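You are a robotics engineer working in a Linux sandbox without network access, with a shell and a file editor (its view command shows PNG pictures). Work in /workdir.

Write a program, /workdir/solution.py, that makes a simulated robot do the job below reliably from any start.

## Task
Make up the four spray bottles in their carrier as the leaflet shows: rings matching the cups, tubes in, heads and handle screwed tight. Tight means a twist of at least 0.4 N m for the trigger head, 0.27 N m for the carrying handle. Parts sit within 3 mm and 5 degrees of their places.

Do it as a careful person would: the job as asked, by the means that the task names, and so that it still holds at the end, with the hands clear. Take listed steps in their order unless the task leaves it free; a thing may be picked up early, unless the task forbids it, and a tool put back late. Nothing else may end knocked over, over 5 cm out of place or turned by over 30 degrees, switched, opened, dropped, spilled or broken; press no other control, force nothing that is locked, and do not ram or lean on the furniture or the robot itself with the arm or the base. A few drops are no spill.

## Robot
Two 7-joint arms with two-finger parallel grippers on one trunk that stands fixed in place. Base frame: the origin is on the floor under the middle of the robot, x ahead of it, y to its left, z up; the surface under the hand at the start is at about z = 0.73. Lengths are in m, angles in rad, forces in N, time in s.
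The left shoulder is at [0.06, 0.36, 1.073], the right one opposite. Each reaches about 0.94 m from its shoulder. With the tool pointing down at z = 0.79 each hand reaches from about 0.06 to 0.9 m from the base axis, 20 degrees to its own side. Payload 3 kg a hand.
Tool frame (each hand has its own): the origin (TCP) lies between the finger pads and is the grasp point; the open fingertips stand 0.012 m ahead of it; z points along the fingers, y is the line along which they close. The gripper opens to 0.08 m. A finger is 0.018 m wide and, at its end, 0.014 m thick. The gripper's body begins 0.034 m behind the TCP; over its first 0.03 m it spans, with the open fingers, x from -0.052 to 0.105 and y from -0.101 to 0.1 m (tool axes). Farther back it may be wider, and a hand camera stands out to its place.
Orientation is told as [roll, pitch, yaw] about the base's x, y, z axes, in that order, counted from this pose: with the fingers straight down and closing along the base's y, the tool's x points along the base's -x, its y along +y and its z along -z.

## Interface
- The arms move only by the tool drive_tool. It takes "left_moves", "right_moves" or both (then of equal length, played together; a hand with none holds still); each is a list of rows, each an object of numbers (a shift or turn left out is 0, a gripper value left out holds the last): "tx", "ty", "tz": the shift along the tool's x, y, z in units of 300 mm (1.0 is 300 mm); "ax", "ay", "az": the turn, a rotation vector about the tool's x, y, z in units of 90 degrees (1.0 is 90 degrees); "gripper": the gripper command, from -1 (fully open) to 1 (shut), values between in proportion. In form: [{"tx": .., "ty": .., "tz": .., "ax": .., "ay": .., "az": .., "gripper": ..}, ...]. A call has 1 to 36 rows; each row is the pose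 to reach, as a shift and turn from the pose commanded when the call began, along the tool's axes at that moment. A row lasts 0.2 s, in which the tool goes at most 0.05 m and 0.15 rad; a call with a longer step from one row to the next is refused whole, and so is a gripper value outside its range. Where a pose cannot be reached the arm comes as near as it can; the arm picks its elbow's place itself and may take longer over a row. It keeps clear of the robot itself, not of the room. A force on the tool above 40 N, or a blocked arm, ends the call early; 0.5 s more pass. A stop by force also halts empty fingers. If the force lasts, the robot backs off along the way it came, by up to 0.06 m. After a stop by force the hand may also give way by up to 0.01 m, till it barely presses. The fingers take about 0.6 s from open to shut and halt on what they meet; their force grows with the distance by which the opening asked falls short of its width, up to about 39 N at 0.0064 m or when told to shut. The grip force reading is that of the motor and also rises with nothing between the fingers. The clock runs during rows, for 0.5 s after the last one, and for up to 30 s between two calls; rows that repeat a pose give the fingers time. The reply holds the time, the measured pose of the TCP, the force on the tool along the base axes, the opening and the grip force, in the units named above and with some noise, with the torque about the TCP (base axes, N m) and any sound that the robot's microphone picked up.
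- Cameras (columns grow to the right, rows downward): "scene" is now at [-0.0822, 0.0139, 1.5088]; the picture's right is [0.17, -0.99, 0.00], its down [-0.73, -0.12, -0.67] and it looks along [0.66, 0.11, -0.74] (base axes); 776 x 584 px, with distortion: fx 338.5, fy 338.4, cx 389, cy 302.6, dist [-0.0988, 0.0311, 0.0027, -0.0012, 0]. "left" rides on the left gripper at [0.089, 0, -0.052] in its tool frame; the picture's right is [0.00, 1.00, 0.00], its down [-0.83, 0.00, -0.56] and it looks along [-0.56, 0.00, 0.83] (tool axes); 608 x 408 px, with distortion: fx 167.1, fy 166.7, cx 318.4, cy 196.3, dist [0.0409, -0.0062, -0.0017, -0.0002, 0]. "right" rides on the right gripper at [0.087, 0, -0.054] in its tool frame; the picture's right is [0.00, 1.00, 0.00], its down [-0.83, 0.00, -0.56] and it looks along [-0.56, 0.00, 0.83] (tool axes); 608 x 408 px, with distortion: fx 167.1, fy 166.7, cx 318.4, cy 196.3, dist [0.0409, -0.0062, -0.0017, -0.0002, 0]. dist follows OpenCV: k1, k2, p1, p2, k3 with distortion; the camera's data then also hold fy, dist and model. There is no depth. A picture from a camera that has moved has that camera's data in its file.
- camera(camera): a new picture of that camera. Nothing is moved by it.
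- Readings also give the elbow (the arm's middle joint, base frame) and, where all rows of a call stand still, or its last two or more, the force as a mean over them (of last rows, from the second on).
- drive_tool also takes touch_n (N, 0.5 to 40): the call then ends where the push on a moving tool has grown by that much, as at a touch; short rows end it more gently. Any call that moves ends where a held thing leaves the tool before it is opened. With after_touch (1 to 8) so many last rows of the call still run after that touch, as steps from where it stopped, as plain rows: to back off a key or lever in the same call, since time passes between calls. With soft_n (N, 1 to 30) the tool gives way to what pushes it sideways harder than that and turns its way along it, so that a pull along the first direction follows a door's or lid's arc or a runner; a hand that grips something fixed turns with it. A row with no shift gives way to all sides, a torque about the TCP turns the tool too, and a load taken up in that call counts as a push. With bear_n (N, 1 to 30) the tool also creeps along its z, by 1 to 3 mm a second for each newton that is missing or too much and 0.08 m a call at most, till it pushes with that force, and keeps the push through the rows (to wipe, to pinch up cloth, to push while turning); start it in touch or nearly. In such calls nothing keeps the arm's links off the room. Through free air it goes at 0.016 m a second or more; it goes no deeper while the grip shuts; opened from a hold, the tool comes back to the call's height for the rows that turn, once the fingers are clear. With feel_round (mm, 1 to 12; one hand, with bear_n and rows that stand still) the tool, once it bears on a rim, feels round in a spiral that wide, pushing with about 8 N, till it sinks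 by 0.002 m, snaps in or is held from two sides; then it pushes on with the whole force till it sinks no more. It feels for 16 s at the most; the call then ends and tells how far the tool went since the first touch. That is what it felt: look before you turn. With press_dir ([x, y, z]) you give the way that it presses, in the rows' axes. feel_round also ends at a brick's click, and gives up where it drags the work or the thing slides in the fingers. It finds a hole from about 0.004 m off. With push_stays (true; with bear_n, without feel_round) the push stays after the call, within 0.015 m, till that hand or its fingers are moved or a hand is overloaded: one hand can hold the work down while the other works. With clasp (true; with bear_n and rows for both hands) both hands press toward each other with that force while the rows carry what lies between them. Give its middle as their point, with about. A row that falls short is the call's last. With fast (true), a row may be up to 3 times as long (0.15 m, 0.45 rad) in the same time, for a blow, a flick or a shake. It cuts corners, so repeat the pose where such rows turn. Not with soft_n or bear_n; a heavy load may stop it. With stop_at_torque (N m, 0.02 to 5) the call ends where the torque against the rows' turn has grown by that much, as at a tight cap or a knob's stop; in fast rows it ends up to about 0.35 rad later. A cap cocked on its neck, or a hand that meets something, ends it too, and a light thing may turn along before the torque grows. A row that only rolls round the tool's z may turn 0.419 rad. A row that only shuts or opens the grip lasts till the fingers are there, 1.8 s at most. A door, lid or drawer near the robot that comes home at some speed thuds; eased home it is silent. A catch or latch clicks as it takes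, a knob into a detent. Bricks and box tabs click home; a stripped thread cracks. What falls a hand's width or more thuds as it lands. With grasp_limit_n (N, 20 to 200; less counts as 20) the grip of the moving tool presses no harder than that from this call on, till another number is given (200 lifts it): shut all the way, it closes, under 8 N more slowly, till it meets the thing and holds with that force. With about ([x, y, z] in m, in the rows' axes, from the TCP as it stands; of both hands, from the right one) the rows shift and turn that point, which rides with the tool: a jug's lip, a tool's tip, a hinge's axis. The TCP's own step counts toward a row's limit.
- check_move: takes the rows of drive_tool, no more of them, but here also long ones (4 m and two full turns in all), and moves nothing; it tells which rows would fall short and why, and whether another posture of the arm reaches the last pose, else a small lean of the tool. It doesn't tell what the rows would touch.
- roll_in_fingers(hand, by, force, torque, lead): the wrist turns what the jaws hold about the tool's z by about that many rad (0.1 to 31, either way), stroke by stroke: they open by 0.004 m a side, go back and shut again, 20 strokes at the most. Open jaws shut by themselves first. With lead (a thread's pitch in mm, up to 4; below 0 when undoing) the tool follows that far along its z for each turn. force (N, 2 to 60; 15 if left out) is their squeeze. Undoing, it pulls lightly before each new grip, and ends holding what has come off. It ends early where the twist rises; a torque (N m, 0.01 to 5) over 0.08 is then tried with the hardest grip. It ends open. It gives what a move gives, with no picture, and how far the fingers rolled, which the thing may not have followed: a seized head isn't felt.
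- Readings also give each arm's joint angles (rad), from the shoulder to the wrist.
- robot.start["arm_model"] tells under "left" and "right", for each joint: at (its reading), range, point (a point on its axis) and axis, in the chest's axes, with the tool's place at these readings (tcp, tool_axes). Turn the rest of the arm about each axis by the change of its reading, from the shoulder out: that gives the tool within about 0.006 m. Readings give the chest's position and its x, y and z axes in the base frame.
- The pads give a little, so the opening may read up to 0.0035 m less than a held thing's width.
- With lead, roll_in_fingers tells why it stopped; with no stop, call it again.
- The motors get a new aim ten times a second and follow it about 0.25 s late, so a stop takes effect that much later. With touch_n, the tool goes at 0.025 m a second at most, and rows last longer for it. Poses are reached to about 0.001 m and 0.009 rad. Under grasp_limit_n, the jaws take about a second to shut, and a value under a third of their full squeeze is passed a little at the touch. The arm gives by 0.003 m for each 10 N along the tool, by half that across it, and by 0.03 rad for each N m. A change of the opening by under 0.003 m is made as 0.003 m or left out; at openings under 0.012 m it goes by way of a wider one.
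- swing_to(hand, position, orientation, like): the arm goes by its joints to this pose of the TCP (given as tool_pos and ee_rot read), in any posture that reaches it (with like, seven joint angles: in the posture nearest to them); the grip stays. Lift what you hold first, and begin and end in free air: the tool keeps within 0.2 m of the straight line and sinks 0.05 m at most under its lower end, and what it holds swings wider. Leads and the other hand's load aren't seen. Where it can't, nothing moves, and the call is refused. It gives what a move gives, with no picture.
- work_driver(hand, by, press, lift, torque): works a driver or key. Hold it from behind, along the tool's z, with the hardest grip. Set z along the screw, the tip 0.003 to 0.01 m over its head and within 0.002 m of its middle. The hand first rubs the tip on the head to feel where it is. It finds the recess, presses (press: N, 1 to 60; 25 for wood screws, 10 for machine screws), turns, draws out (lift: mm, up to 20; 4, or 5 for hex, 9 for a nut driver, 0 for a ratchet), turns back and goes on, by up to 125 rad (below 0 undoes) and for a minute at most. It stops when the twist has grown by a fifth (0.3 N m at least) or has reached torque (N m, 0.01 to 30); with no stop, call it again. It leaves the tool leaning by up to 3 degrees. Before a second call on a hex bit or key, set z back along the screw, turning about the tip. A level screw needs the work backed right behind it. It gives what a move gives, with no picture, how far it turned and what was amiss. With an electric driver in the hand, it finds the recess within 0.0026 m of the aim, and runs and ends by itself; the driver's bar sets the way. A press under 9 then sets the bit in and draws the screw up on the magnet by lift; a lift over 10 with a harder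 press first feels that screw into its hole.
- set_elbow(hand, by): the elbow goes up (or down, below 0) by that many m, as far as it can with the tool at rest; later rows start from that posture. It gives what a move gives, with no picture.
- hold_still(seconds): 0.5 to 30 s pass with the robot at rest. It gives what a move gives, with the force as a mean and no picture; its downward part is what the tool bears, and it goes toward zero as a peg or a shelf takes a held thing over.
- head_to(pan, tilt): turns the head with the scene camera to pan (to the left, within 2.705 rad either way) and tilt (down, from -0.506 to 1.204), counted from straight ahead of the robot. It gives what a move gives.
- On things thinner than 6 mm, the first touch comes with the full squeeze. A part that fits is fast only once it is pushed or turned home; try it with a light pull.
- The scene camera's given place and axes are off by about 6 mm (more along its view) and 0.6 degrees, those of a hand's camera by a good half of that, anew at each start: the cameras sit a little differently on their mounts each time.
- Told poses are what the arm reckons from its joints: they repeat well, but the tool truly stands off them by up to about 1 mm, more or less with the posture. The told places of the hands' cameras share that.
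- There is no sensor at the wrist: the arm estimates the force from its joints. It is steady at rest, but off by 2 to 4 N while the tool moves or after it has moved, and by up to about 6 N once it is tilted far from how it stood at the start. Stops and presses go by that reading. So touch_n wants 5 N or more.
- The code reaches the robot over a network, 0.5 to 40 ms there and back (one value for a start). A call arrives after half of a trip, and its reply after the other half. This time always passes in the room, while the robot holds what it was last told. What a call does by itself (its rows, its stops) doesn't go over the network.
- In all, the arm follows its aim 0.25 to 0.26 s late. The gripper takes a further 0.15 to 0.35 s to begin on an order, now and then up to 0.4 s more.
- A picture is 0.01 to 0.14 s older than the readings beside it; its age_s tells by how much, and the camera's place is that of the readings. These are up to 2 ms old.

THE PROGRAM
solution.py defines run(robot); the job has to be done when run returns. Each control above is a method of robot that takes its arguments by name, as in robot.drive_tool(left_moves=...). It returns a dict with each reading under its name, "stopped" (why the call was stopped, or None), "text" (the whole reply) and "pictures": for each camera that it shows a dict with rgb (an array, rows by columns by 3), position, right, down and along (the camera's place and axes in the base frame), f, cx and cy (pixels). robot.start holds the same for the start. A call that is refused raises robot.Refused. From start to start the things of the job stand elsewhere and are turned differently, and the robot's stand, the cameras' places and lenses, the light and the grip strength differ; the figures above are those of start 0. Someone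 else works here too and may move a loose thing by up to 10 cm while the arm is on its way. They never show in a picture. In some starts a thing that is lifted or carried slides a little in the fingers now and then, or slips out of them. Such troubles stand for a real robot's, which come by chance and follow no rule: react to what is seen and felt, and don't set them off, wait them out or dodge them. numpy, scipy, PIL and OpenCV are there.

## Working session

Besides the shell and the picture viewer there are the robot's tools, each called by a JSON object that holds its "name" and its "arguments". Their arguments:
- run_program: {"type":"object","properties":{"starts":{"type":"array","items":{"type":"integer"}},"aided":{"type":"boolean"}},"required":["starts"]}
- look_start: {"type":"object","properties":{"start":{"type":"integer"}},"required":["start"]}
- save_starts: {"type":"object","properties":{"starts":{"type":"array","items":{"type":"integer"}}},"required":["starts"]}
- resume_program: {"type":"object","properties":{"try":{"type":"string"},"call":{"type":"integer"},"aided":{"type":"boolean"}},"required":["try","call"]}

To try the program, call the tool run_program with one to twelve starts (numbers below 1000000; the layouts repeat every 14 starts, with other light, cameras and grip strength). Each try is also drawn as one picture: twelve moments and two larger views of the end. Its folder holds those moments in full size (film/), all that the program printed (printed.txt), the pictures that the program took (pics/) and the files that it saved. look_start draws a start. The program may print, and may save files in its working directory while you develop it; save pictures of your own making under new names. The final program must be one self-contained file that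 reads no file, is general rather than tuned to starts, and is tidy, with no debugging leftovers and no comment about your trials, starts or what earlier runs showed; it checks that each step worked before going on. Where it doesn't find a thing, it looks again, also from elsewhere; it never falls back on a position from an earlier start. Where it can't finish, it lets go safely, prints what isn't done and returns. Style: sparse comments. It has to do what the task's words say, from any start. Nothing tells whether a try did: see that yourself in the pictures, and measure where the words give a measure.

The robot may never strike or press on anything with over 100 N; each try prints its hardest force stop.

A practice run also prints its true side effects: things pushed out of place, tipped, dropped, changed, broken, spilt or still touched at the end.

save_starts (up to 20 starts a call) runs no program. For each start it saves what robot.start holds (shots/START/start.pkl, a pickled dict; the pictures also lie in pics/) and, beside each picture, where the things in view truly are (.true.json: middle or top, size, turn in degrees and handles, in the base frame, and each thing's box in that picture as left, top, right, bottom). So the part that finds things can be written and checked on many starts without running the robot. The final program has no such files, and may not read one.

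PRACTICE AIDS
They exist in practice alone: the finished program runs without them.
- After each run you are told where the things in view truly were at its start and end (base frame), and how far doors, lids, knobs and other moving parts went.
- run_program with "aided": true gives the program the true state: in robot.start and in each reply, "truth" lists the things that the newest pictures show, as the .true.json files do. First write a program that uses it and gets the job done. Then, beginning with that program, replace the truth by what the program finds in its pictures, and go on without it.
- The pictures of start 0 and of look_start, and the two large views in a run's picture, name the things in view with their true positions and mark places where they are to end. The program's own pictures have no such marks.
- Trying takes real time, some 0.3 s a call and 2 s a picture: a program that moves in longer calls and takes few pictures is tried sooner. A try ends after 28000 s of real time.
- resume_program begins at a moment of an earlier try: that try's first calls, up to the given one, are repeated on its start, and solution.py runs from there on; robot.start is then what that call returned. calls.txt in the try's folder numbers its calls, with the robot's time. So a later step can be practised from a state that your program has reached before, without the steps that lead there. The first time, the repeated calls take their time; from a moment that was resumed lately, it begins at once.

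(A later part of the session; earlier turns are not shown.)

```bash
cd /workdir/dev; wc -l p*_*.py; cat p1_geom.py p2_view.py
```

```text
   182 p1_geom.py
   218 p2_view.py
   157 p3_models.py
   203 p4_arm.py
   385 p5_world.py
   389 p6_plan.py
   363 p7_rig.py
   257 p8_job.py
  2154 total
from copy import copy
from functools import cached_property, lru_cache
from itertools import permutations, product, takewhile

import cv2
import numpy as np
from scipy.spatial import ConvexHull, cKDTree
from scipy.spatial.transform import Rotation

DEG = np.pi / 180
X, Y, Z = np.eye(3)
DOWN = np.diag([-1.0, 1.0, -1.0])


def vec(*a):
    return np.array(a, float)


def norm(v):
    return float(np.linalg.norm(v))


def unit(v):
    v = np.asarray(v, float)
    return v / (np.linalg.norm(v, axis=-1, keepdims=True) + 1e-12)


def flat(v):
    return vec(v[0], v[1], 0)


def level(p, z):
    return vec(p[0], p[1], z)


def wrap(a):
    return (a + np.pi) % (2 * np.pi) - np.pi


def rot(v):
    return cv2.Rodrigues(np.asarray(v, float))[0]


def rotvec(R):
    return Rotation.from_matrix(R).as_rotvec()


def angle(a, b):
    return float(np.arccos(np.clip(unit(a) @ unit(b), -1, 1)))


def heading(a):
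    return vec(np.cos(a), np.sin(a), 0)


def bearing(v):
    return float(np.arctan2(v[1], v[0]))


def align(a, b):
    """The shortest turn that takes direction a to direction b."""
    return rot(unit(np.cross(a, b)) * angle(a, b))


def axes(z, y):
    """Axes with the given z, and y as near to the given one as may be."""
    z = unit(z)
    x = unit(np.cross(y, z))
    return np.c_[x, np.cross(z, x), z]


class Pose:
    def __init__(self, p=(0, 0, 0), R=np.eye(3)):
        self.p, self.R = np.array(p, float), np.array(R, float)

    def __mul__(self, other):
        return Pose(self.p + self.R @ other.p, self.R @ other.R)

    def __call__(self, points):
        return np.asarray(points) @ self.R.T + self.p

    def inv(self):
        return Pose(-self.R.T @ self.p, self.R.T)

    def shifted(self, d):
        return Pose(self.p + d, self.R)

    def turned(self, w, about=None):
        about = self.p if about is None else about
        return Pose(about + rot(w) @ (self.p - about), rot(w) @ self.R)

    def toward(self, other, share):
        return Pose(self.p + share * (other.p - self.p), rot(share * rotvec(other.R @ self.R.T)) @ self.R)

    @property
    def z(self):
        return self.R[:, 2]


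def circle(r, z, n=32):
    a = np.arange(n) * 2 * np.pi / n
    return np.c_[r * np.cos(a), r * np.sin(a), np.full(n, z)]


def box(x, y, z):
    return np.array([[a, b, c] for a in x for b in y for c in z], float)


class Solid:
    """A convex piece of a part; bore is (radius, low z, high z) of a hole along z."""

    def __init__(self, verts, colour=None, bore=None):
        self.verts, self.colour, self.bore = np.asarray(verts, float), colour, bore
        hull = ConvexHull(self.verts)
        self.faces = hull.equations
        self.planes = self.faces[np.unique(self.faces.round(5), axis=0, return_index=True)[1]]
        self.edges = np.array([(i, j, *np.delete(tri, k)) for i, tri in enumerate(hull.simplices)
                               for k, j in enumerate(hull.neighbors[i]) if i < j])
        self.middle, self.low, self.high = self.verts.mean(0), self.verts.min(0), self.verts.max(0)
        self.radius = np.linalg.norm(self.verts - self.middle, axis=1).max()
        self.triangles = self.verts[hull.simplices]

    def spread(self, step):
        """Points spread over the surface."""
        found = [self.verts]
        for a, b, c in self.triangles:
            n = int(1.5 * max(norm(b - a), norm(c - a), norm(c - b)) / step) + 1
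            i, j = (k[:, None] / n for k in np.triu_indices(n + 1))
            found.append(a + i * (b - a) + (1 - j) * (c - a))
        found = np.vstack(found)
        return found[np.unique(np.round(found / step), axis=0, return_index=True)[1]]

    @cached_property
    def skin(self):
        return self.spread(np.clip(self.radius / 12, 0.003, 0.008))

    def through_bore(self, eye, points):
        r, lo, hi = self.bore
        d = points - eye
        return np.all([np.hypot(*(eye + d * ((z - eye[2]) / (d[:, 2:] + 1e-12)))[:, :2].T) < r for z in (lo, hi)], 0)

    def entry(self, eye, points):
        """Where the rays from eye enter the solid (1 is at the point), inf where they miss."""
        a = self.planes[:, :3] @ eye + self.planes[:, 3]
        b = (points - eye) @ self.planes[:, :3].T
        t = -a / np.where(abs(b) < 1e-12, 1e-12, b)
        first, last = np.where(b < 0, t, 0).max(1), np.where(b >= 0, t, np.inf).min(1)
        hit = first < last
        if self.bore:
            hit &= ~self.through_bore(eye, points)
        return np.where(hit, first, np.inf)

    def outline(self, eye, step):
        """Points of the outline seen from eye, with their tangents and outward directions."""
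        front = self.faces[:, :3] @ eye + self.faces[:, 3] > 0
        e = self.edges[front[self.edges[:, 0]] != front[self.edges[:, 1]]]
        a, d = self.verts[e[:, 2]], self.verts[e[:, 3]] - self.verts[e[:, 2]]
        ends = np.r_[0, np.cumsum(np.linalg.norm(np.cross(d, unit(a - eye)), axis=1))]
        s = np.arange(step / 2, ends[-1], step)
        i = np.searchsorted(ends, s) - 1
        P, T = a[i] + d[i] * ((s - ends[i]) / np.diff(ends)[i])[:, None], unit(d[i])
        N = unit(np.cross(T, P - eye))
        N *= np.sign(np.sum(N * (P - self.middle), 1))[:, None]
        if self.bore:
            r, lo, hi = self.bore
            n = max(8, int(2 * np.pi * r / step))
            Q, inward = np.r_[circle(r, lo, n), circle(r, hi, n)], -np.tile(circle(1, 0, n), (2, 1))
            seen = self.through_bore(eye, Q + 3e-4 * inward)
            P, T, N = np.r_[P, Q[seen]], np.r_[T, np.cross(inward[seen], Z)], np.r_[N, inward[seen]]
        return P, T, N

    def distance(self, points):
        """A lower bound of the distance from outside; negative within."""
        return (points @ self.planes[:, :3].T + self.planes[:, 3]).max(1)


def lathe(profile, colour=None, bore=None, n=32):
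    return Solid(np.vstack([circle(r, z, n) for r, z in profile]), colour, bore)


def tube(r, lo, hi, colour=None, inner=None, n=32):
    return lathe([(r, lo), (r, hi)], colour, inner and (inner, lo, hi), n)


def ramp(v, lo, hi):
    return np.clip((v - lo) / (hi - lo), 0, 1)


def sample(image, uv):
    pts = uv.reshape(-1, 2).astype(np.float32)
    n = len(pts)
    pts = np.r_[pts, np.zeros((-n % 512 + 512, 2), np.float32)].reshape(-1, 512, 2)
    out = cv2.remap(image, pts, None, cv2.INTER_CUBIC, borderMode=cv2.BORDER_REPLICATE)
    return out.reshape((-1,) + image.shape[2:])[:n].reshape(uv.shape[:-1] + image.shape[2:])


def gradients(image):
    gx, gy = (cv2.Sobel(image, -1, *d, scale=1 / 8) for d in ((1, 0), (0, 1)))
    return [cv2.GaussianBlur((a * b).sum(2), (0, 0), 0.7) for a, b in ((gx, gx), (gy, gy), (gx, gy))]


class View:
    """A picture with its camera. mount is the camera's shift and turn from where it is told to be."""

    def __init__(self, pic, mount=np.zeros(6), blockers=(), cast=np.ones(3)):
        self.rgb = pic['rgb'].astype(np.float32) / np.float32(cast)
        self.told = Pose(pic['position'], Rotation.from_matrix(np.c_[pic['right'], pic['down'], pic['along']]).as_matrix())
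        self.f, self.centre = vec(pic['f'], pic.get('fy', pic['f'])), vec(pic['cx'], pic['cy'])
        self.dist = np.array(pic.get('dist', np.zeros(5)), float)
        self.mount, self.blockers, self.maps = mount, blockers, {}
        self.tint, self.telling = np.float32(0.47), {}
        self.size = vec(self.rgb.shape[1], self.rgb.shape[0])

    def balance(self, cast):
        self.rgb, self.maps = self.rgb / np.float32(cast), {}

    @property
    def pose(self):
        return self.told * Pose(self.mount[:3], rot(self.mount[3:]))

    def project(self, points):
        q = self.pose.inv()(points)
        x, y = np.moveaxis(q[..., :2] / np.maximum(q[..., 2:], 1e-3), -1, 0)
        r2 = np.minimum(x * x + y * y, 6)
        k1, k2, p1, p2, k3 = self.dist
        g = 1 + r2 * (k1 + r2 * (k2 + r2 * k3))
        return np.stack([x * g + 2 * p1 * x * y + p2 * (r2 + 2 * x * x),
                         y * g + p1 * (r2 + 2 * y * y) + 2 * p2 * x * y], -1) * self.f + self.centre

    def rays(self, uv):
        K = np.array([[self.f[0], 0, self.centre[0]], [0, self.f[1], self.centre[1]], [0, 0, 1]])
        q = cv2.undistortPointsIter(np.reshape(uv, (-1, 1, 2)).astype(float), K, self.dist, None, None, (3, 20, 1e-6))[:, 0]
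        return (np.c_[q, np.ones(len(q))] @ self.pose.R.T).reshape(np.shape(uv)[:-1] + (3,))

    def shows(self, points, margin=3):
        """Which points lie in the picture with nothing of the hand in front."""
        uv = self.project(points)
        ok = np.all((uv > margin) & (uv < self.size - 1 - margin), 1) & ((points - self.pose.p) @ self.pose.z > 0.01)
        return ok & ~hidden(self.pose.p, points, self.blockers)

    def share(self, colour):
        """For each pixel, from 0 to 1, how well it fits the colour."""
        if 'a' not in self.maps:
            r, g, b = np.moveaxis(np.log(cv2.GaussianBlur(self.rgb, (0, 0), 0.6) + 4), -1, 0)
            self.maps.update(a=r - g, b=b - g, light=g)
        if colour not in self.maps:
            a, b, light = self.maps['a'], self.maps['b'], self.maps['light']
            grey = lambda: ramp(a - 0.5 * b, 0.17, 0.07) * ramp(a, -0.3, -0.15) * ramp(abs(b), 0.35, 0.2)
            rule = {'red': lambda: ramp(a + 0.5 * b, 0.25, 0.55),
                    'yellow': lambda: ramp(-b - 1.2 * a, 0.3, 0.65) * ramp(a, -0.15, 0.0) * ramp(a, 0.55, 0.42),
                    'green': lambda: ramp(-a, 0.15, 0.45) * ramp(-b, 0.05, 0.25),
                    'blue': lambda: ramp(b, 0.15, 0.4),
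                    'white': lambda: grey() * ramp(light, 4.3, 4.9),
                    'dark': lambda: grey() * ramp(light, 4.7, 4.4),
                    'black': lambda: ramp(light, 4.1, 3.6) * ramp(np.hypot(a, b), 0.45, 0.3),
                    'clear': lambda: ramp(self.warmth(a - b), 0.88, 0.62) * ramp(b, 0.3, 0.15)}
            self.maps[colour] = rule[colour]().astype(np.float32)
        return self.maps[colour]

    def warmth(self, tint):
        """Red over blue, as a share of what the bare board or desk has thereabouts."""
        ratio = cv2.GaussianBlur(tint, (0, 0), 0.8) / self.tint
        small = cv2.resize(np.minimum(ratio, 1.05) * self.telling['clear'], None, fx=0.25, fy=0.25, interpolation=cv2.INTER_AREA)
        bare = cv2.morphologyEx(cv2.medianBlur(small, 3), cv2.MORPH_CLOSE, cv2.getStructuringElement(cv2.MORPH_ELLIPSE, (15, 15)))
        return ratio / cv2.resize(bare, ratio.shape[::-1]).clip(0.75, 1.05)

    def directions(self):
        """The ray of every pixel."""
        size = tuple(self.size.astype(int))
        u, v = ((np.arange(n // 4) + 0.5) * n / (n // 4) - 0.5 for n in size)
        return cv2.resize(self.rays(np.stack(np.meshgrid(u, v), -1)).astype(np.float32), size)

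    def compare(self, before, moved):
        """Notes as the colour 'new' what differs from an earlier view from about the same place, but for the moved things.

        Also notes the new edges: for a normal n, the weights of nx * nx, ny * ny and nx * ny, and which pixels count."""
        d, eye = self.directions(), self.pose.p
        uv = before.project(eye + d * ((eye[2] - BOARD_Z - .04) / np.maximum(-d[..., 2:], .3))).astype(np.float32)
        new, old = (np.log(cv2.GaussianBlur(rgb, (0, 0), 0.7) + 12) for rgb in (self.rgb, cv2.remap(before.rgb, uv, None, cv2.INTER_CUBIC).clip(0)))
        (xx, yy, xy), busy, free = gradients(new), sum(gradients(old)[:2]), self.telling['free']
        self.edges = np.float32(np.dstack([*([xx - yy, yy - xx, 4 * xy] / (xx + yy + 2 * busy + .0005)), free]) * free[..., None])
        self.maps['new'] = np.float32(ramp(np.linalg.norm(new - old - np.median(new - old), axis=2) / (1 + 3 * np.sqrt(busy)), 0.08, 0.2))
        mask = np.zeros(self.rgb.shape[:2], np.uint8)
        for pose, solids in moved:
            for solid in solids:
                self.paint(mask, pose, solid, 2)
        self.telling['new'] = free & (mask == 0)

    def paint(self, mask, pose, solid, grow=0):
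        points = pose(solid.verts)
        if solid.radius > 0.05:
            a, b = points[solid.edges[:, 2]], points[solid.edges[:, 3]]
            points = np.vstack([a + t * (b - a) for t in np.linspace(0, 1, 9)])
        points = points[(points - self.pose.p) @ self.pose.z > 0.02]
        if len(points) > 2:
            hull = cv2.convexHull(self.project(points).round().astype(np.int32))
            cv2.fillConvexPoly(mask, hull, 1)
            cv2.polylines(mask, [hull], True, 1, 1 + 2 * grow)


def hidden(eye, points, things):
    out = np.zeros(len(points), bool)
    for pose, solids in things:
        back = pose.inv()
        e, q = back(eye), back(points)
        rays = unit(q - e)
        for s in solids:
            near = np.linalg.norm(np.cross(rays, s.middle - e), axis=1) < s.radius
            if near.any():
                out[near] |= s.entry(e, q[near]) < 0.99
    return out


def contour(view, pose, solids, others=(), spacing=2.0):
    """The visible outline of a part: points in its frame, their pixels, outward normals there, and colours."""
    eye = pose.inv()(view.pose.p)
    found = []
    for s in solids:
        if s.colour is None:
            continue
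        pixel = norm(s.middle - eye) / view.f[0]
        P, T, N = s.outline(eye, spacing * pixel)
        beside = P + N * pixel
        ok = np.ones(len(P), bool)
        for o in solids:
            if o is not s:
                ok &= o.entry(eye, beside) > (1e9 if o.colour == s.colour else 1.0)
        found.append((P[ok], T[ok], N[ok], np.full(ok.sum(), s.colour)))
    P, T, N, colours = (np.concatenate(a) for a in zip(*found))
    ok = view.shows(pose(P)) & ~hidden(view.pose.p, pose(P), others)
    if 'clear' in colours:
        ok &= (colours != 'clear') | (sample(np.float32(view.telling['clear']), view.project(pose(P))) > 0.5)
    P, T, N, colours = P[ok], T[ok], N[ok], colours[ok]
    uv = view.project(pose(P))
    t = unit(view.project(pose(P + 1e-4 * T)) - uv)
    n = np.c_[t[:, 1], -t[:, 0]]
    n *= np.sign(np.sum(n * (view.project(pose(P + 1e-4 * N)) - uv), 1))[:, None]
    return P, uv, n, colours


def find_edges(view, uv, n, colours, reach):
    """For each outline point the offset along its normal to where its colour ends, and whether it does."""
    if not len(uv):
        return np.zeros(0), np.zeros(0, bool)
    s = np.arange(-reach - 2.5, reach + 2.51, 0.5)
    line = uv[:, None] + s[:, None] * n[:, None]
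    side = 0.7 * np.c_[-n[:, 1], n[:, 0]][:, None]
    rgb = (sample(view.rgb, line + side) + sample(view.rgb, line - side)) / 2
    slope = np.zeros(line.shape[:2])
    slope[:, 1:-1] = np.linalg.norm(rgb[:, 2:] - rgb[:, :-2], axis=2)
    score = np.zeros(line.shape[:2])
    for colour in set(colours):
        rows = colours == colour
        if colour.startswith('any'):
            score[rows, 5:-5] = ramp(slope[rows, 5:-5], 0, 15) + slope[rows, 5:-5] / 200
        else:
            m = sample(view.share(colour), line[rows])
            score[rows, 4:-4] = (m[:, :-8] + m[:, 2:-6] + m[:, 3:-5] - m[:, 5:-3] - m[:, 6:-2] - m[:, 8:]) / 3
    rows = np.arange(len(uv))
    i = np.argmax(score * (1 - 0.4 * (s / (reach + 1)) ** 2), 1)
    ok = score[rows, i] > 0.3
    near = np.clip(i[:, None] + np.arange(-2, 3), 2, len(s) - 3)
    i = near[rows, np.argmax(slope[rows[:, None], near], 1)]
    a, b, c = slope[rows, i - 1], slope[rows, i], slope[rows, i + 1]
    offset = s[i] + 0.5 * np.clip((a - c) / (2 * np.minimum(a - 2 * b + c, -1e-3)), -1, 1)
    return offset, ok & (abs(offset) <= reach + 0.5)


def fit(x, sigma, sights, reaches=(8, 5, 3, 2, 1.5), mean=None):
    """Fits parameters, with a prior, so that outlines meet edges; blur may swell all outlines alike.

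    sights(x) lists (view, pose, solids, others). Returns the parameters, the share of the outline
    that lies on an edge, and the parameters' spread."""
    mean = np.r_[x if mean is None else mean, 0.0]
    x, sigma = np.r_[x, 0.0], np.r_[sigma, 0.3]
    agreement, spread = 0.0, sigma
    for reach in reaches:
        marks, total = [], 0
        for view, pose, solids, others in sights(x[:-1]):
            P, uv, n, colours = contour(view, pose, solids, others)
            offset, ok = find_edges(view, uv, n, colours, reach)
            marks.append((P[ok], n[ok], (uv + offset[:, None] * n)[ok]))
            total += len(P)

        def misses(y):
            return y[-1] + np.concatenate([np.sum((s[0].project(s[1](P)) - edge) * n, 1) for s, (P, n, edge) in zip(sights(y[:-1]), marks)])

        r = misses(x)
        if len(r) < 6:
            return x[:-1], 0.0, sigma[:-1]
        J = np.stack([(misses(x + 1e-3 * sigma * e) - r) / 1e-3 for e in np.eye(len(x))], 1)
        step = np.zeros(len(x))
        for scale in np.geomspace(reach, max(0.4, reach / 4), 5):
            w = 1 / (1 + ((r + J @ step) / scale) ** 2) / (8 * max(0.4, reach / 4) ** 2)
            H = J.T @ (J * w[:, None]) + np.eye(len(x))
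            step = -np.linalg.solve(H, J.T @ (w * r) + (x - mean) / sigma)
        x = x + step * sigma
        agreement = np.sum(abs(misses(x)) < 0.9) / total
        spread = sigma * np.sqrt(np.diag(np.linalg.inv(H)))
    return x[:-1], float(agreement), spread[:-1]
```

```bash
cd /workdir/dev; cat p3_models.py p4_arm.py
```

```text
def prism(outline, half, colour=None):
    """An outline in x and z, given in mm, drawn out along y."""
    return Solid([[x / 1000, y, z / 1000] for x, z in outline for y in (-half, half)], colour)


def rod(profile, z, colour=None):
    """A turned piece along x."""
    return Solid(np.vstack([circle(r, x, 16) for r, x in profile])[:, ::-1] + [0, 0, z], colour)


def block(x, y, z, colour=None):
    return Solid(box(x, y, z), colour)


def placed(solid, pose):
    return Solid(pose(solid.verts), solid.colour)


@lru_cache(None)
def ball(r):
    return [lathe([(r * np.cos(a), r * np.sin(a)) for a in np.linspace(-1.3, 1.3, 5)], n=10)]


# The gripper, in its tool frame.
PALM = [Solid(np.vstack([box((-.018, .018), (-.101, .101), [-.034]), box((-.032, .032), (-.035, .035), [-.1]),
                         box((-.023, .023), (-.103, .103), (-.09, -.126))])),
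        block((-.052, -.02), (-.016, .016), (-.08, -.045)),
        prism([(74, -65), (100, -49), (114, -69), (89, -84)], .015),
        prism([(25, -90), (85, -68), (85, -78), (25, -101)], .005)]
WRIST = [tube(.046, -.295, -.1, n=16), block((-.03, .03), (-.09, 0), (-.16, -.11))]
LENS = Pose([.088, 0, -.053], axes([-.56, 0, .83], [-.83, 0, -.56]))
WIDEST = .08


@lru_cache(None)
def fingers(gap, grow=0.0):
    out = []
    for side in (1, -1):
        def slab(half, y0, y1, z):
            return box((-half - grow, half + grow), side * (gap / 2 + vec(y0 - grow, y1 + grow)), z)
        out += [Solid(slab(.009, 0, .014, (-.007, .012 + grow))),
                Solid(np.r_[slab(.009, .007, .016, [-.005]), slab(.0105, .007, .027, [-.034])])]
    return out


def pads(gap):
    return [block((-.0085, .0085), side * (gap / 2 + vec(0, .0085)), (-.0067, .0088), 'black') for side in (1, -1)]


class Kind:
    """A sort of part, with its origin at its foot and z along its axis; the turns in which it can rest, and what shows when it is fitted."""

    def __init__(self, name, solids, turns, top=slice(None)):
        self.name, self.solids, self.top, self.skin = name, solids, top, np.vstack([s.skin for s in solids])
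        self.middle = (self.skin.min(0) + self.skin.max(0)) / 2
        self.rests = [Pose(-level(R @ self.middle, (self.skin @ R[2]).min()), R) for R in turns]
        self.round = all(norm(s.middle[:2]) < 1e-6 and np.allclose(s.high[0], s.high[1]) for s in solids)

    def distance(self, a, b):
        return max(norm(a(self.middle) - b(self.middle)), .05 * (angle(a.z, b.z) if self.round else norm(rotvec(a.R @ b.R.T))))


def all_round(R, count, span=2 * np.pi):
    return [rot(Z * span * i / count) @ R for i in range(count)]


UPRIGHT = np.eye(3)
COLOURS = ('blue', 'green', 'red', 'yellow')
RINGS = {colour: Kind(colour + ' ring', [tube(.021, 0, .013, colour, .0132)], [UPRIGHT]) for colour in COLOURS}
BOTTLE = Kind('bottle', [lathe([(.0245, 0), (.0268, .004), (.0268, .095), (.012, .119)], 'clear'),
                         tube(.0177, .1203, .1223, 'white', .0115), tube(.0115, .1223, .151, 'clear')],
              [UPRIGHT] + all_round(rot(Y * 90 * DEG), 30), slice(1, 2))
TUBE = Kind('dip tube', [tube(.0025, 0, .128, 'white', n=12), lathe([(.0025, .126), (.008, .138)], 'white', n=16),
                         tube(.0115, .138, .141, 'white'), tube(.0056, .141, .154, 'white', n=16)],
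            [UPRIGHT] + all_round(rot(Y * 86 * DEG), 72), slice(2, 4))
HEAD = Kind('trigger head',
            [tube(.0163, 0, .0147, 'green'), tube(.0131, .0147, .033, 'white'),
             prism([(-12, 30.7), (14, 30), (36.2, 39.5), (35.1, 59.7), (10, 59.5), (-14.8, 53), (-23.3, 46)], .0087, 'white'),
             rod([(.007, .034), (.007, .051)], .0519, 'green'),
             prism([(24.4, 38.1), (33.7, 41.6), (51.5, 3.5), (54.2, 5.2)], .005, 'green')],
            all_round(rot(X * 99 * DEG), 24) + all_round(rot(-X * 99 * DEG), 24) + all_round(UPRIGHT, 12))
HANDLE = Kind('handle', [tube(.0088, 0, .018, 'dark', n=16), tube(.0076, .018, .207, 'dark', n=16),
                         rod([(.008, -.04), (.011, -.037), (.011, .037), (.008, .04)], .215, 'black')],
              all_round(UPRIGHT, 12, np.pi) + all_round(rot(X * 90 * DEG), 60))

# The work place, with the origin on the board under the carrier's middle.
BOARD_Z, BOARD_THICKNESS = .741, .011
CUP_PLACES = [vec(.0525 * x, .0525 * y, .006) for x, y in ((1, 1), (1, -1), (-1, 1), (-1, -1))]
CUP_HEIGHT = .0405
CUP = {colour: [tube(.032, 0, CUP_HEIGHT, colour, .0287)] for colour in COLOURS}
DESK = ((-.245, .55), (-.6, .6))
BOARD = ((-.22, .12), (-.43, .43))
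BOARD_TOP = [block(*BOARD, (-.001, 0), 'any')]
STUD = [tube(.014, 0, .031, n=12), tube(.004, .031, .045, n=12)]
HOMES = [(HANDLE, vec(.05, .385, 0))] + [(TUBE, vec(.09, -.1975 - .055 * i, 0)) for i in range(4)]
TRAY = [block((-.101, .101), (-.101, .101), (0, .009))]
RACK = [block((.076, .104), (-.39, -.17), (0, .0605)), placed(tube(.014, 0, .035, n=12), Pose(HOMES[0][1]))]
FIXTURE = TRAY + RACK + STUD
FIXTURE += [placed(tube(.011, 0, .008, n=12), Pose([x, y, 0])) for x in (-.11, -.01) for y in (-.22, -.355)]
LEAFLET = [block((0, .002), (-.21, .21), (0, .302), 'any')]
LEAFLET_FOOT = [block((0, .15), (-.21, .21), (0, .003))]


class Grip:
    """A way to hold a part, across its axis at a height, leaning from straight down toward or away from the camera."""

    def __init__(self, height, lean, width, opening, cost=0.0, turn=0, shallow=0.0, spins=1, pose=None, stand_off=.06):
        self.pose = (pose or Pose(Z * height, rot(Z * turn * DEG))) * Pose(R=rot(Y * lean * DEG) @ DOWN) * Pose(-Z * shallow)
        self.width, self.opening, self.cost, self.lean, self.stand_off = width, opening, cost, lean, stand_off
        self.variants = [Pose(R=R) * self.pose for R in all_round(UPRIGHT, spins)]


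def tip_depth(lean):
    return .012 * np.cos(lean * DEG) + .009 * abs(np.sin(lean * DEG))


def both_ways(*leans):
    return sorted({sign * lean for lean in leans for sign in (1, -1)})


FLATS = [Grip(.048, lean, .0177, .036, turn=turn) for lean in both_ways(0, 12, 24, 34) for turn in (0, 180)]
BAR_GRIPS = [Grip(.214, lean, .021, .046, turn=turn) for lean in both_ways(0, 12, 25) for turn in (0, 180)]
BAR_GRIPS += [Grip(0, 0, .021, .046, .2, pose=Pose(Z * .215, rot(X * roll * DEG) @ rot(Z * turn * DEG))) for roll in both_ways(12, 25) for turn in (0, 180)]
STEM_GRIPS = [Grip(height, lean, .0155, .036, .2, turn, .003) for height, leans in ((.168, (45, 57)), (.18, (70, 90)))
              for lean in both_ways(*leans) for turn in (90, -90)]
STEADYING = [Grip(height, lean, .053, .074, cost, shallow=.005, spins=72, stand_off=stand_off) for stand_off, cost in ((.05, 0), (.02, .3))
             for height, lean in ((.085, -68), (.085, 80), (.07, 80), (.075, 90))]
GRIPS = {BOTTLE: [Grip(.139, lean, .0235, .048, spins=24) for lean in both_ways(0, 15, 30, 45, 60, 75, 90)]
         + [Grip(height, lean, .053, .078, 1.0, shallow=.006, spins=48) for lean in both_ways(63, 74, 90, 106) for height in (.022, .05, .08)],
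         TUBE: [Grip(.1425 + tip_depth(lean), lean, .01, .03, spins=24) for lean in both_ways(0, 12, 24, 36)]
         + [Grip(.143 + tip_depth(lean), lean, .01, .03, .2, shallow=.003, spins=24) for lean in both_ways(52, 70, 86)],
         HEAD: [Grip(.007, lean, .0306, .038, cost + {60: 1.0, 72: .2}.get(abs(lean), 0), turn + roll, shallow)
                for lean in both_ways(60, 72, 85, 100) for turn in (90, -90)
                for shallow, roll, cost in ((.002, 0, 0), (.005, 0, .25), (.005, 10, .6), (.005, -10, .6), (.0075, 0, 1.0))] + FLATS,
         HANDLE: BAR_GRIPS + STEM_GRIPS}
for ring in RINGS.values():
    GRIPS[ring] = [Grip(.0018 + tip_depth(lean), lean, .0405, .06, spins=24) for lean in both_ways(0, 15, 30, 42)]
    GRIPS[ring] += [Grip(.008, lean, .0405, .06, 1.0, spins=24) for lean in both_ways(65, 90)]


def across_head(x, z, slope, width, opening):
    """Grips on a lying head that do for shifting it, though not for fitting it."""
    return [Grip(0, lean, width, opening, cost, shallow=shallow,
                 pose=Pose([x, 0, z], rot(X * side * roll * DEG) @ axes(side * Y, flip * rot(-Y * slope * DEG) @ X)))
            for lean in both_ways(0, 18, 36) for side in (1, -1) for flip in (1, -1) for roll in (0, -9)
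            for shallow, cost in ((.005, .5), (.009, 1.2))]


MAKESHIFT = {HEAD: across_head(.001, .0295, 90, .059, .076) + across_head(.0455, .0165, 35, .005, .015)
             + across_head(.049, .0519, 90, .013, .023),
             BOTTLE: [Grip(height, lean, .053, .068, 1.2, shallow=.005, spins=48)
                      for lean in both_ways(55, 66, 74, 82, 98, 116) for height in (.014, .035, .06, .085)],
             TUBE: [Grip(height, lean, .004, .02, 1.0, shallow=shallow, spins=24) for lean in both_ways(55, 70, 86, 105, 122)
                    for height, shallow in ((.06, .0085), (.09, .007), (.112, .006))],
             HANDLE: [Grip(height, lean, .0155, .034, 1.0, shallow=.006, spins=24) for lean in both_ways(55, 72, 90, 108, 125) for height in (.05, .1, .15)]}


def skew(a):
    return np.cross(np.eye(3), a)


class Chain:
    """One arm's kinematics, for many postures at once."""

    def __init__(self, model, chest):
        self.zero, self.range = np.array(model['at']), np.array(model['range'])
        self.points, self.axes = chest(model['point']), unit(np.array(model['axis']) @ chest.R.T)
        self.tool = chest * Pose(model['tcp'], Rotation.from_matrix(np.transpose(model['tool_axes'])).as_matrix())
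        self.shoulder = self.points[0]

    def forward(self, q):
        """The tool's place and axes, and the joints' places and axes."""
        p, R = np.zeros((len(q), 3)), np.tile(np.eye(3), (len(q), 1, 1))
        points, axes_ = [], []
        for c, a, t in zip(self.points, self.axes, (q - self.zero).T[..., None, None]):
            points.append(p + R @ c)
            axes_.append(R @ a)
            K = skew(a)
            R = R @ (np.eye(3) + np.sin(t) * K + (1 - np.cos(t)) * (K @ K))
            p = points[-1] - R @ c
        return p + R @ self.tool.p, R @ self.tool.R, np.stack(points, 1), np.stack(axes_, 1)

    def solve(self, poses, q, steps=12):
        """Postures near q with the elbow up, and whether they reach the poses."""
        p, R = np.array([t.p for t in poses]), np.array([t.R for t in poses])
        q = np.array(np.broadcast_to(q, (len(p), 7)))
        lo, hi = self.range[:, 0] + .06, self.range[:, 1] - .06
        lo[3], lo[6], hi[6] = .8, -np.inf, np.inf
        weight = vec(1, 1, .25, 1, 1, 1, 1)
        for i in range(steps + 1):
            tp, tR, points, ax = self.forward(q)
            e = np.c_[p - tp, .3 * Rotation.from_matrix(R @ tR.transpose(0, 2, 1)).as_rotvec()]
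            if i == steps:
                return q, np.linalg.norm(e, axis=1) < .001
            J = np.concatenate([np.cross(ax, tp[:, None] - points), .3 * ax], 2)
            pull = -.5 * q * (weight < 1) * (i < steps - 3)
            e, J = e - np.einsum('nj,njk->nk', pull, J), J * weight[:, None]
            dq = pull + weight * (J @ np.linalg.solve(J.transpose(0, 2, 1) @ J + 1e-4 * np.eye(6), e[..., None]))[..., 0]
            q = np.clip(q + dq / np.maximum(1, abs(dq).max(1, keepdims=True) / .5), lo, hi)

    def track(self, poses, q):
        """The postures that the robot itself takes along the poses: it always turns its joints as little as it can."""
        found = []
        for pose in poses:
            for _ in range(3):
                p, R, points, ax = (a[0] for a in self.forward(q[None]))
                step = np.linalg.pinv(np.c_[np.cross(ax, p - points), ax].T, .01) @ np.r_[pose.p - p, rotvec(pose.R @ R.T)]
                q = np.clip(q + step, *self.range.T)
            found.append(q)
        return np.array(found)

    def strain(self, q):
        """How awkward the postures are; inf beyond the joints' range."""
        room = np.minimum(q - self.range[:, 0], self.range[:, 1] - q)
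        cost = 2 * np.maximum(0, .4 - room).sum(-1) + .15 * abs(q[..., 4]) + .05 * abs(q[..., 6] + .6)
        cost = cost + 1.5 * np.maximum(0, 1.2 - q[..., 3]) + 2 * np.maximum(0, .5 - abs(q[..., 5]))
        return np.where(room.min(-1) < .05, np.inf, cost)

    def postures(self, poses):
        """The easiest posture for each pose, and its strain."""
        n = len(poses)
        q = np.tile(vec(0, .3, 0, 1.9, 0, 1.1, 0), (3, n, 1))
        q[..., 0] = [bearing(t.p - .2 * t.z - self.shoulder) * self.axes[0, 2] for t in poses]
        q[..., 4] = vec(0, 1.7, -1.7)[:, None]
        q = q.reshape(-1, 7)
        R = self.forward(q)[1].transpose(0, 2, 1) @ np.array([t.R for t in poses * 3])
        q[:, 6] = np.arctan2(R[:, 1, 0] - R[:, 0, 1], R[:, 0, 0] + R[:, 1, 1]) * np.sign(self.axes[6] @ self.tool.z)
        q, ok = self.solve(poses * 3, q, 16)
        middle = self.range[6].mean()
        q[:, 6] = middle + wrap(q[:, 6] - middle)
        cost = np.where(ok, self.strain(q), np.inf).reshape(3, n)
        return q.reshape(3, n, 7)[cost.argmin(0), range(n)], cost.min(0)

    def poses(self, qs):
        return [Pose(p, R) for p, R in zip(*self.forward(np.array(qs))[:2])]

    def balls(self, q):
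        """Middles and radii of balls that cover the elbow and the forearm."""
        _, _, (points,), (ax,) = self.forward(q[None])
        elbow, wrist, bracket = points[3], points[5], -np.sign(self.shoulder[1]) * ax[5]
        along = wrist + vec(0, .2, .4, .6, .8, 1)[:, None] * (elbow - wrist)
        middles = np.vstack([along, along[:3] + vec(.075, .075, .05)[:, None] * bracket, (wrist + points[6]) / 2,
                             elbow + .055 * ax[3], elbow - .055 * ax[3], points[2] + ax[2] * ((elbow - points[2]) @ ax[2])])
        return middles, vec(.058, .05, .055, .06, .065, .08, .05, .05, .05, .055, .06, .06, .07)


def eased(path, pace=1.0):
    """Rows along a chain of poses, starting and ending gently."""
    cost = [max(norm(b.p - a.p) / .046, norm(rotvec(b.R @ a.R.T)) / .138) + 1e-6 for a, b in zip(path, path[1:])]
    ends = np.r_[0, np.cumsum(np.divide(cost, pace))]
    steps = np.r_[.6, np.ones(max(0, int(np.ceil(ends[-1] - 1.2)))), .45, .15] if ends[-1] > .3 else np.ones(1)
    marks = np.interp(np.cumsum(steps) / steps.sum() * ends[-1], ends, np.arange(len(path)))
    return [path[i].toward(path[i + 1], m - i) for m in marks for i in [min(int(m), len(path) - 2)]]


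def as_rows(start, poses):
    rows, last = [], np.zeros(3)
    for pose in poses:
        step = start.inv() * pose
        w = rotvec(step.R)
        last = min((w, w - 2 * np.pi * unit(w)), key=lambda v: norm(v - last))
        rows.append(dict(zip(('tx', 'ty', 'tz', 'ax', 'ay', 'az'), map(float, np.r_[step.p / .3, last / (np.pi / 2)]))))
    return rows


SIDES = ('left', 'right')


class Link:
    """The robot with its newest readings."""

    def __init__(self, robot):
        self.robot, self.reading = robot, robot.start

    def call(self, control, **arguments):
        self.reading = getattr(self.robot, control)(**arguments)
        return self.reading['stopped']

    def twists(self):
        """Each hand's torque about the upright, at rest."""
        self.call('hold_still', seconds=.5)
        return {side: self.reading[side + '_torque'][2] for side in SIDES}

    def picture(self, camera):
        return self.robot.camera(camera=camera)['pictures'][camera]


class Hand:
    def __init__(self, link, side):
        start = link.robot.start
        self.link, self.side, self.sign = link, side, 1 if side == 'left' else -1
        self.chain = Chain(start['arm_model'][side], Pose(start['chest position'], np.transpose(start['chest axes'])))
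        self.mount, self.cast, self.aim = np.zeros(6), np.ones(3), self.pose
        self.rest, self.shunned = Pose([.53, .36 * self.sign, 1.23], DOWN), []
        self.rest_joints = self.chain.postures([self.rest])[0][0]
        self.taken = self.load = self.hold = None

    def read(self, name):
        return np.array(self.link.reading[f'{self.side}_{name}'], float)

    @property
    def pose(self):
        return Pose(self.read('tool_pos'), Rotation.from_euler('xyz', self.read('ee_rot')).as_matrix() @ DOWN)

    @property
    def joints(self):
        return self.read('joint angles')

    @property
    def gap(self):
        return float(self.read('finger_gap'))

    def off(self, goal):
        return max(norm(goal.p - self.pose.p), .1 * norm(rotvec(goal.R @ self.pose.R.T)))

    def drive(self, poses, gap=None, loaded=False, **options):
        """Plays one pose a row and gives why it stopped, if it did. A loaded arm stands off its aim, which then counts."""
        self.aim = self.aim if loaded else self.pose
        for i in range(0, len(poses), 36):
            rows = as_rows(self.aim, poses[i:i + 36])
            if gap is not None:
                rows = [dict(row, gripper=float(np.clip(1 - 2 * gap / WIDEST, -1, 1))) for row in rows]
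            stopped = self.link.call('drive_tool', **{self.side + '_moves': rows}, **options)
            stopped = stopped or ('out of reach' in self.link.reading['text'] and 'out of reach')
            self.aim = self.pose if stopped else poses[i + len(rows) - 1]
            if stopped:
                return stopped

    def line(self, goal, within=.0015, pace=1.0, **options):
        """Goes straight to the pose, and corrects what is left."""
        for _ in range(3):
            stopped = self.drive(eased([self.pose, goal], pace), **options)
            if stopped or self.off(goal) < within:
                return stopped

    def grip(self, gap):
        self.drive([self.aim], gap, True)
        return self.gap

    def swing(self, q):
        """Takes another posture with the tool where it is."""
        stopped = self.link.call('swing_to', hand=self.side, like=q.tolist(),
                                 position=self.pose.p.tolist(), orientation=self.read('ee_rot').tolist())
        self.aim = self.pose
        return stopped

    def nearer(self, pose):
        """The pose, drawn in to where the arm surely reaches."""
        out = flat(pose.p - self.chain.shoulder)
        return pose.shifted(-unit(out) * max(0, norm(out) - .72))

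    def reaches(self, poses):
        rows = as_rows(self.pose, poses[::-len(poses) // 36][::-1])
        return 'short' not in self.link.robot.check_move(**{self.side + '_moves': rows})['text']

    def look(self):
        shade = [block((-.03, .024), (-.11, .11), (-.13, -.032))] + fingers(round(self.gap, 3), .001)
        return View(self.link.picture(self.side), self.mount, [(self.pose, shade)], self.cast)
```

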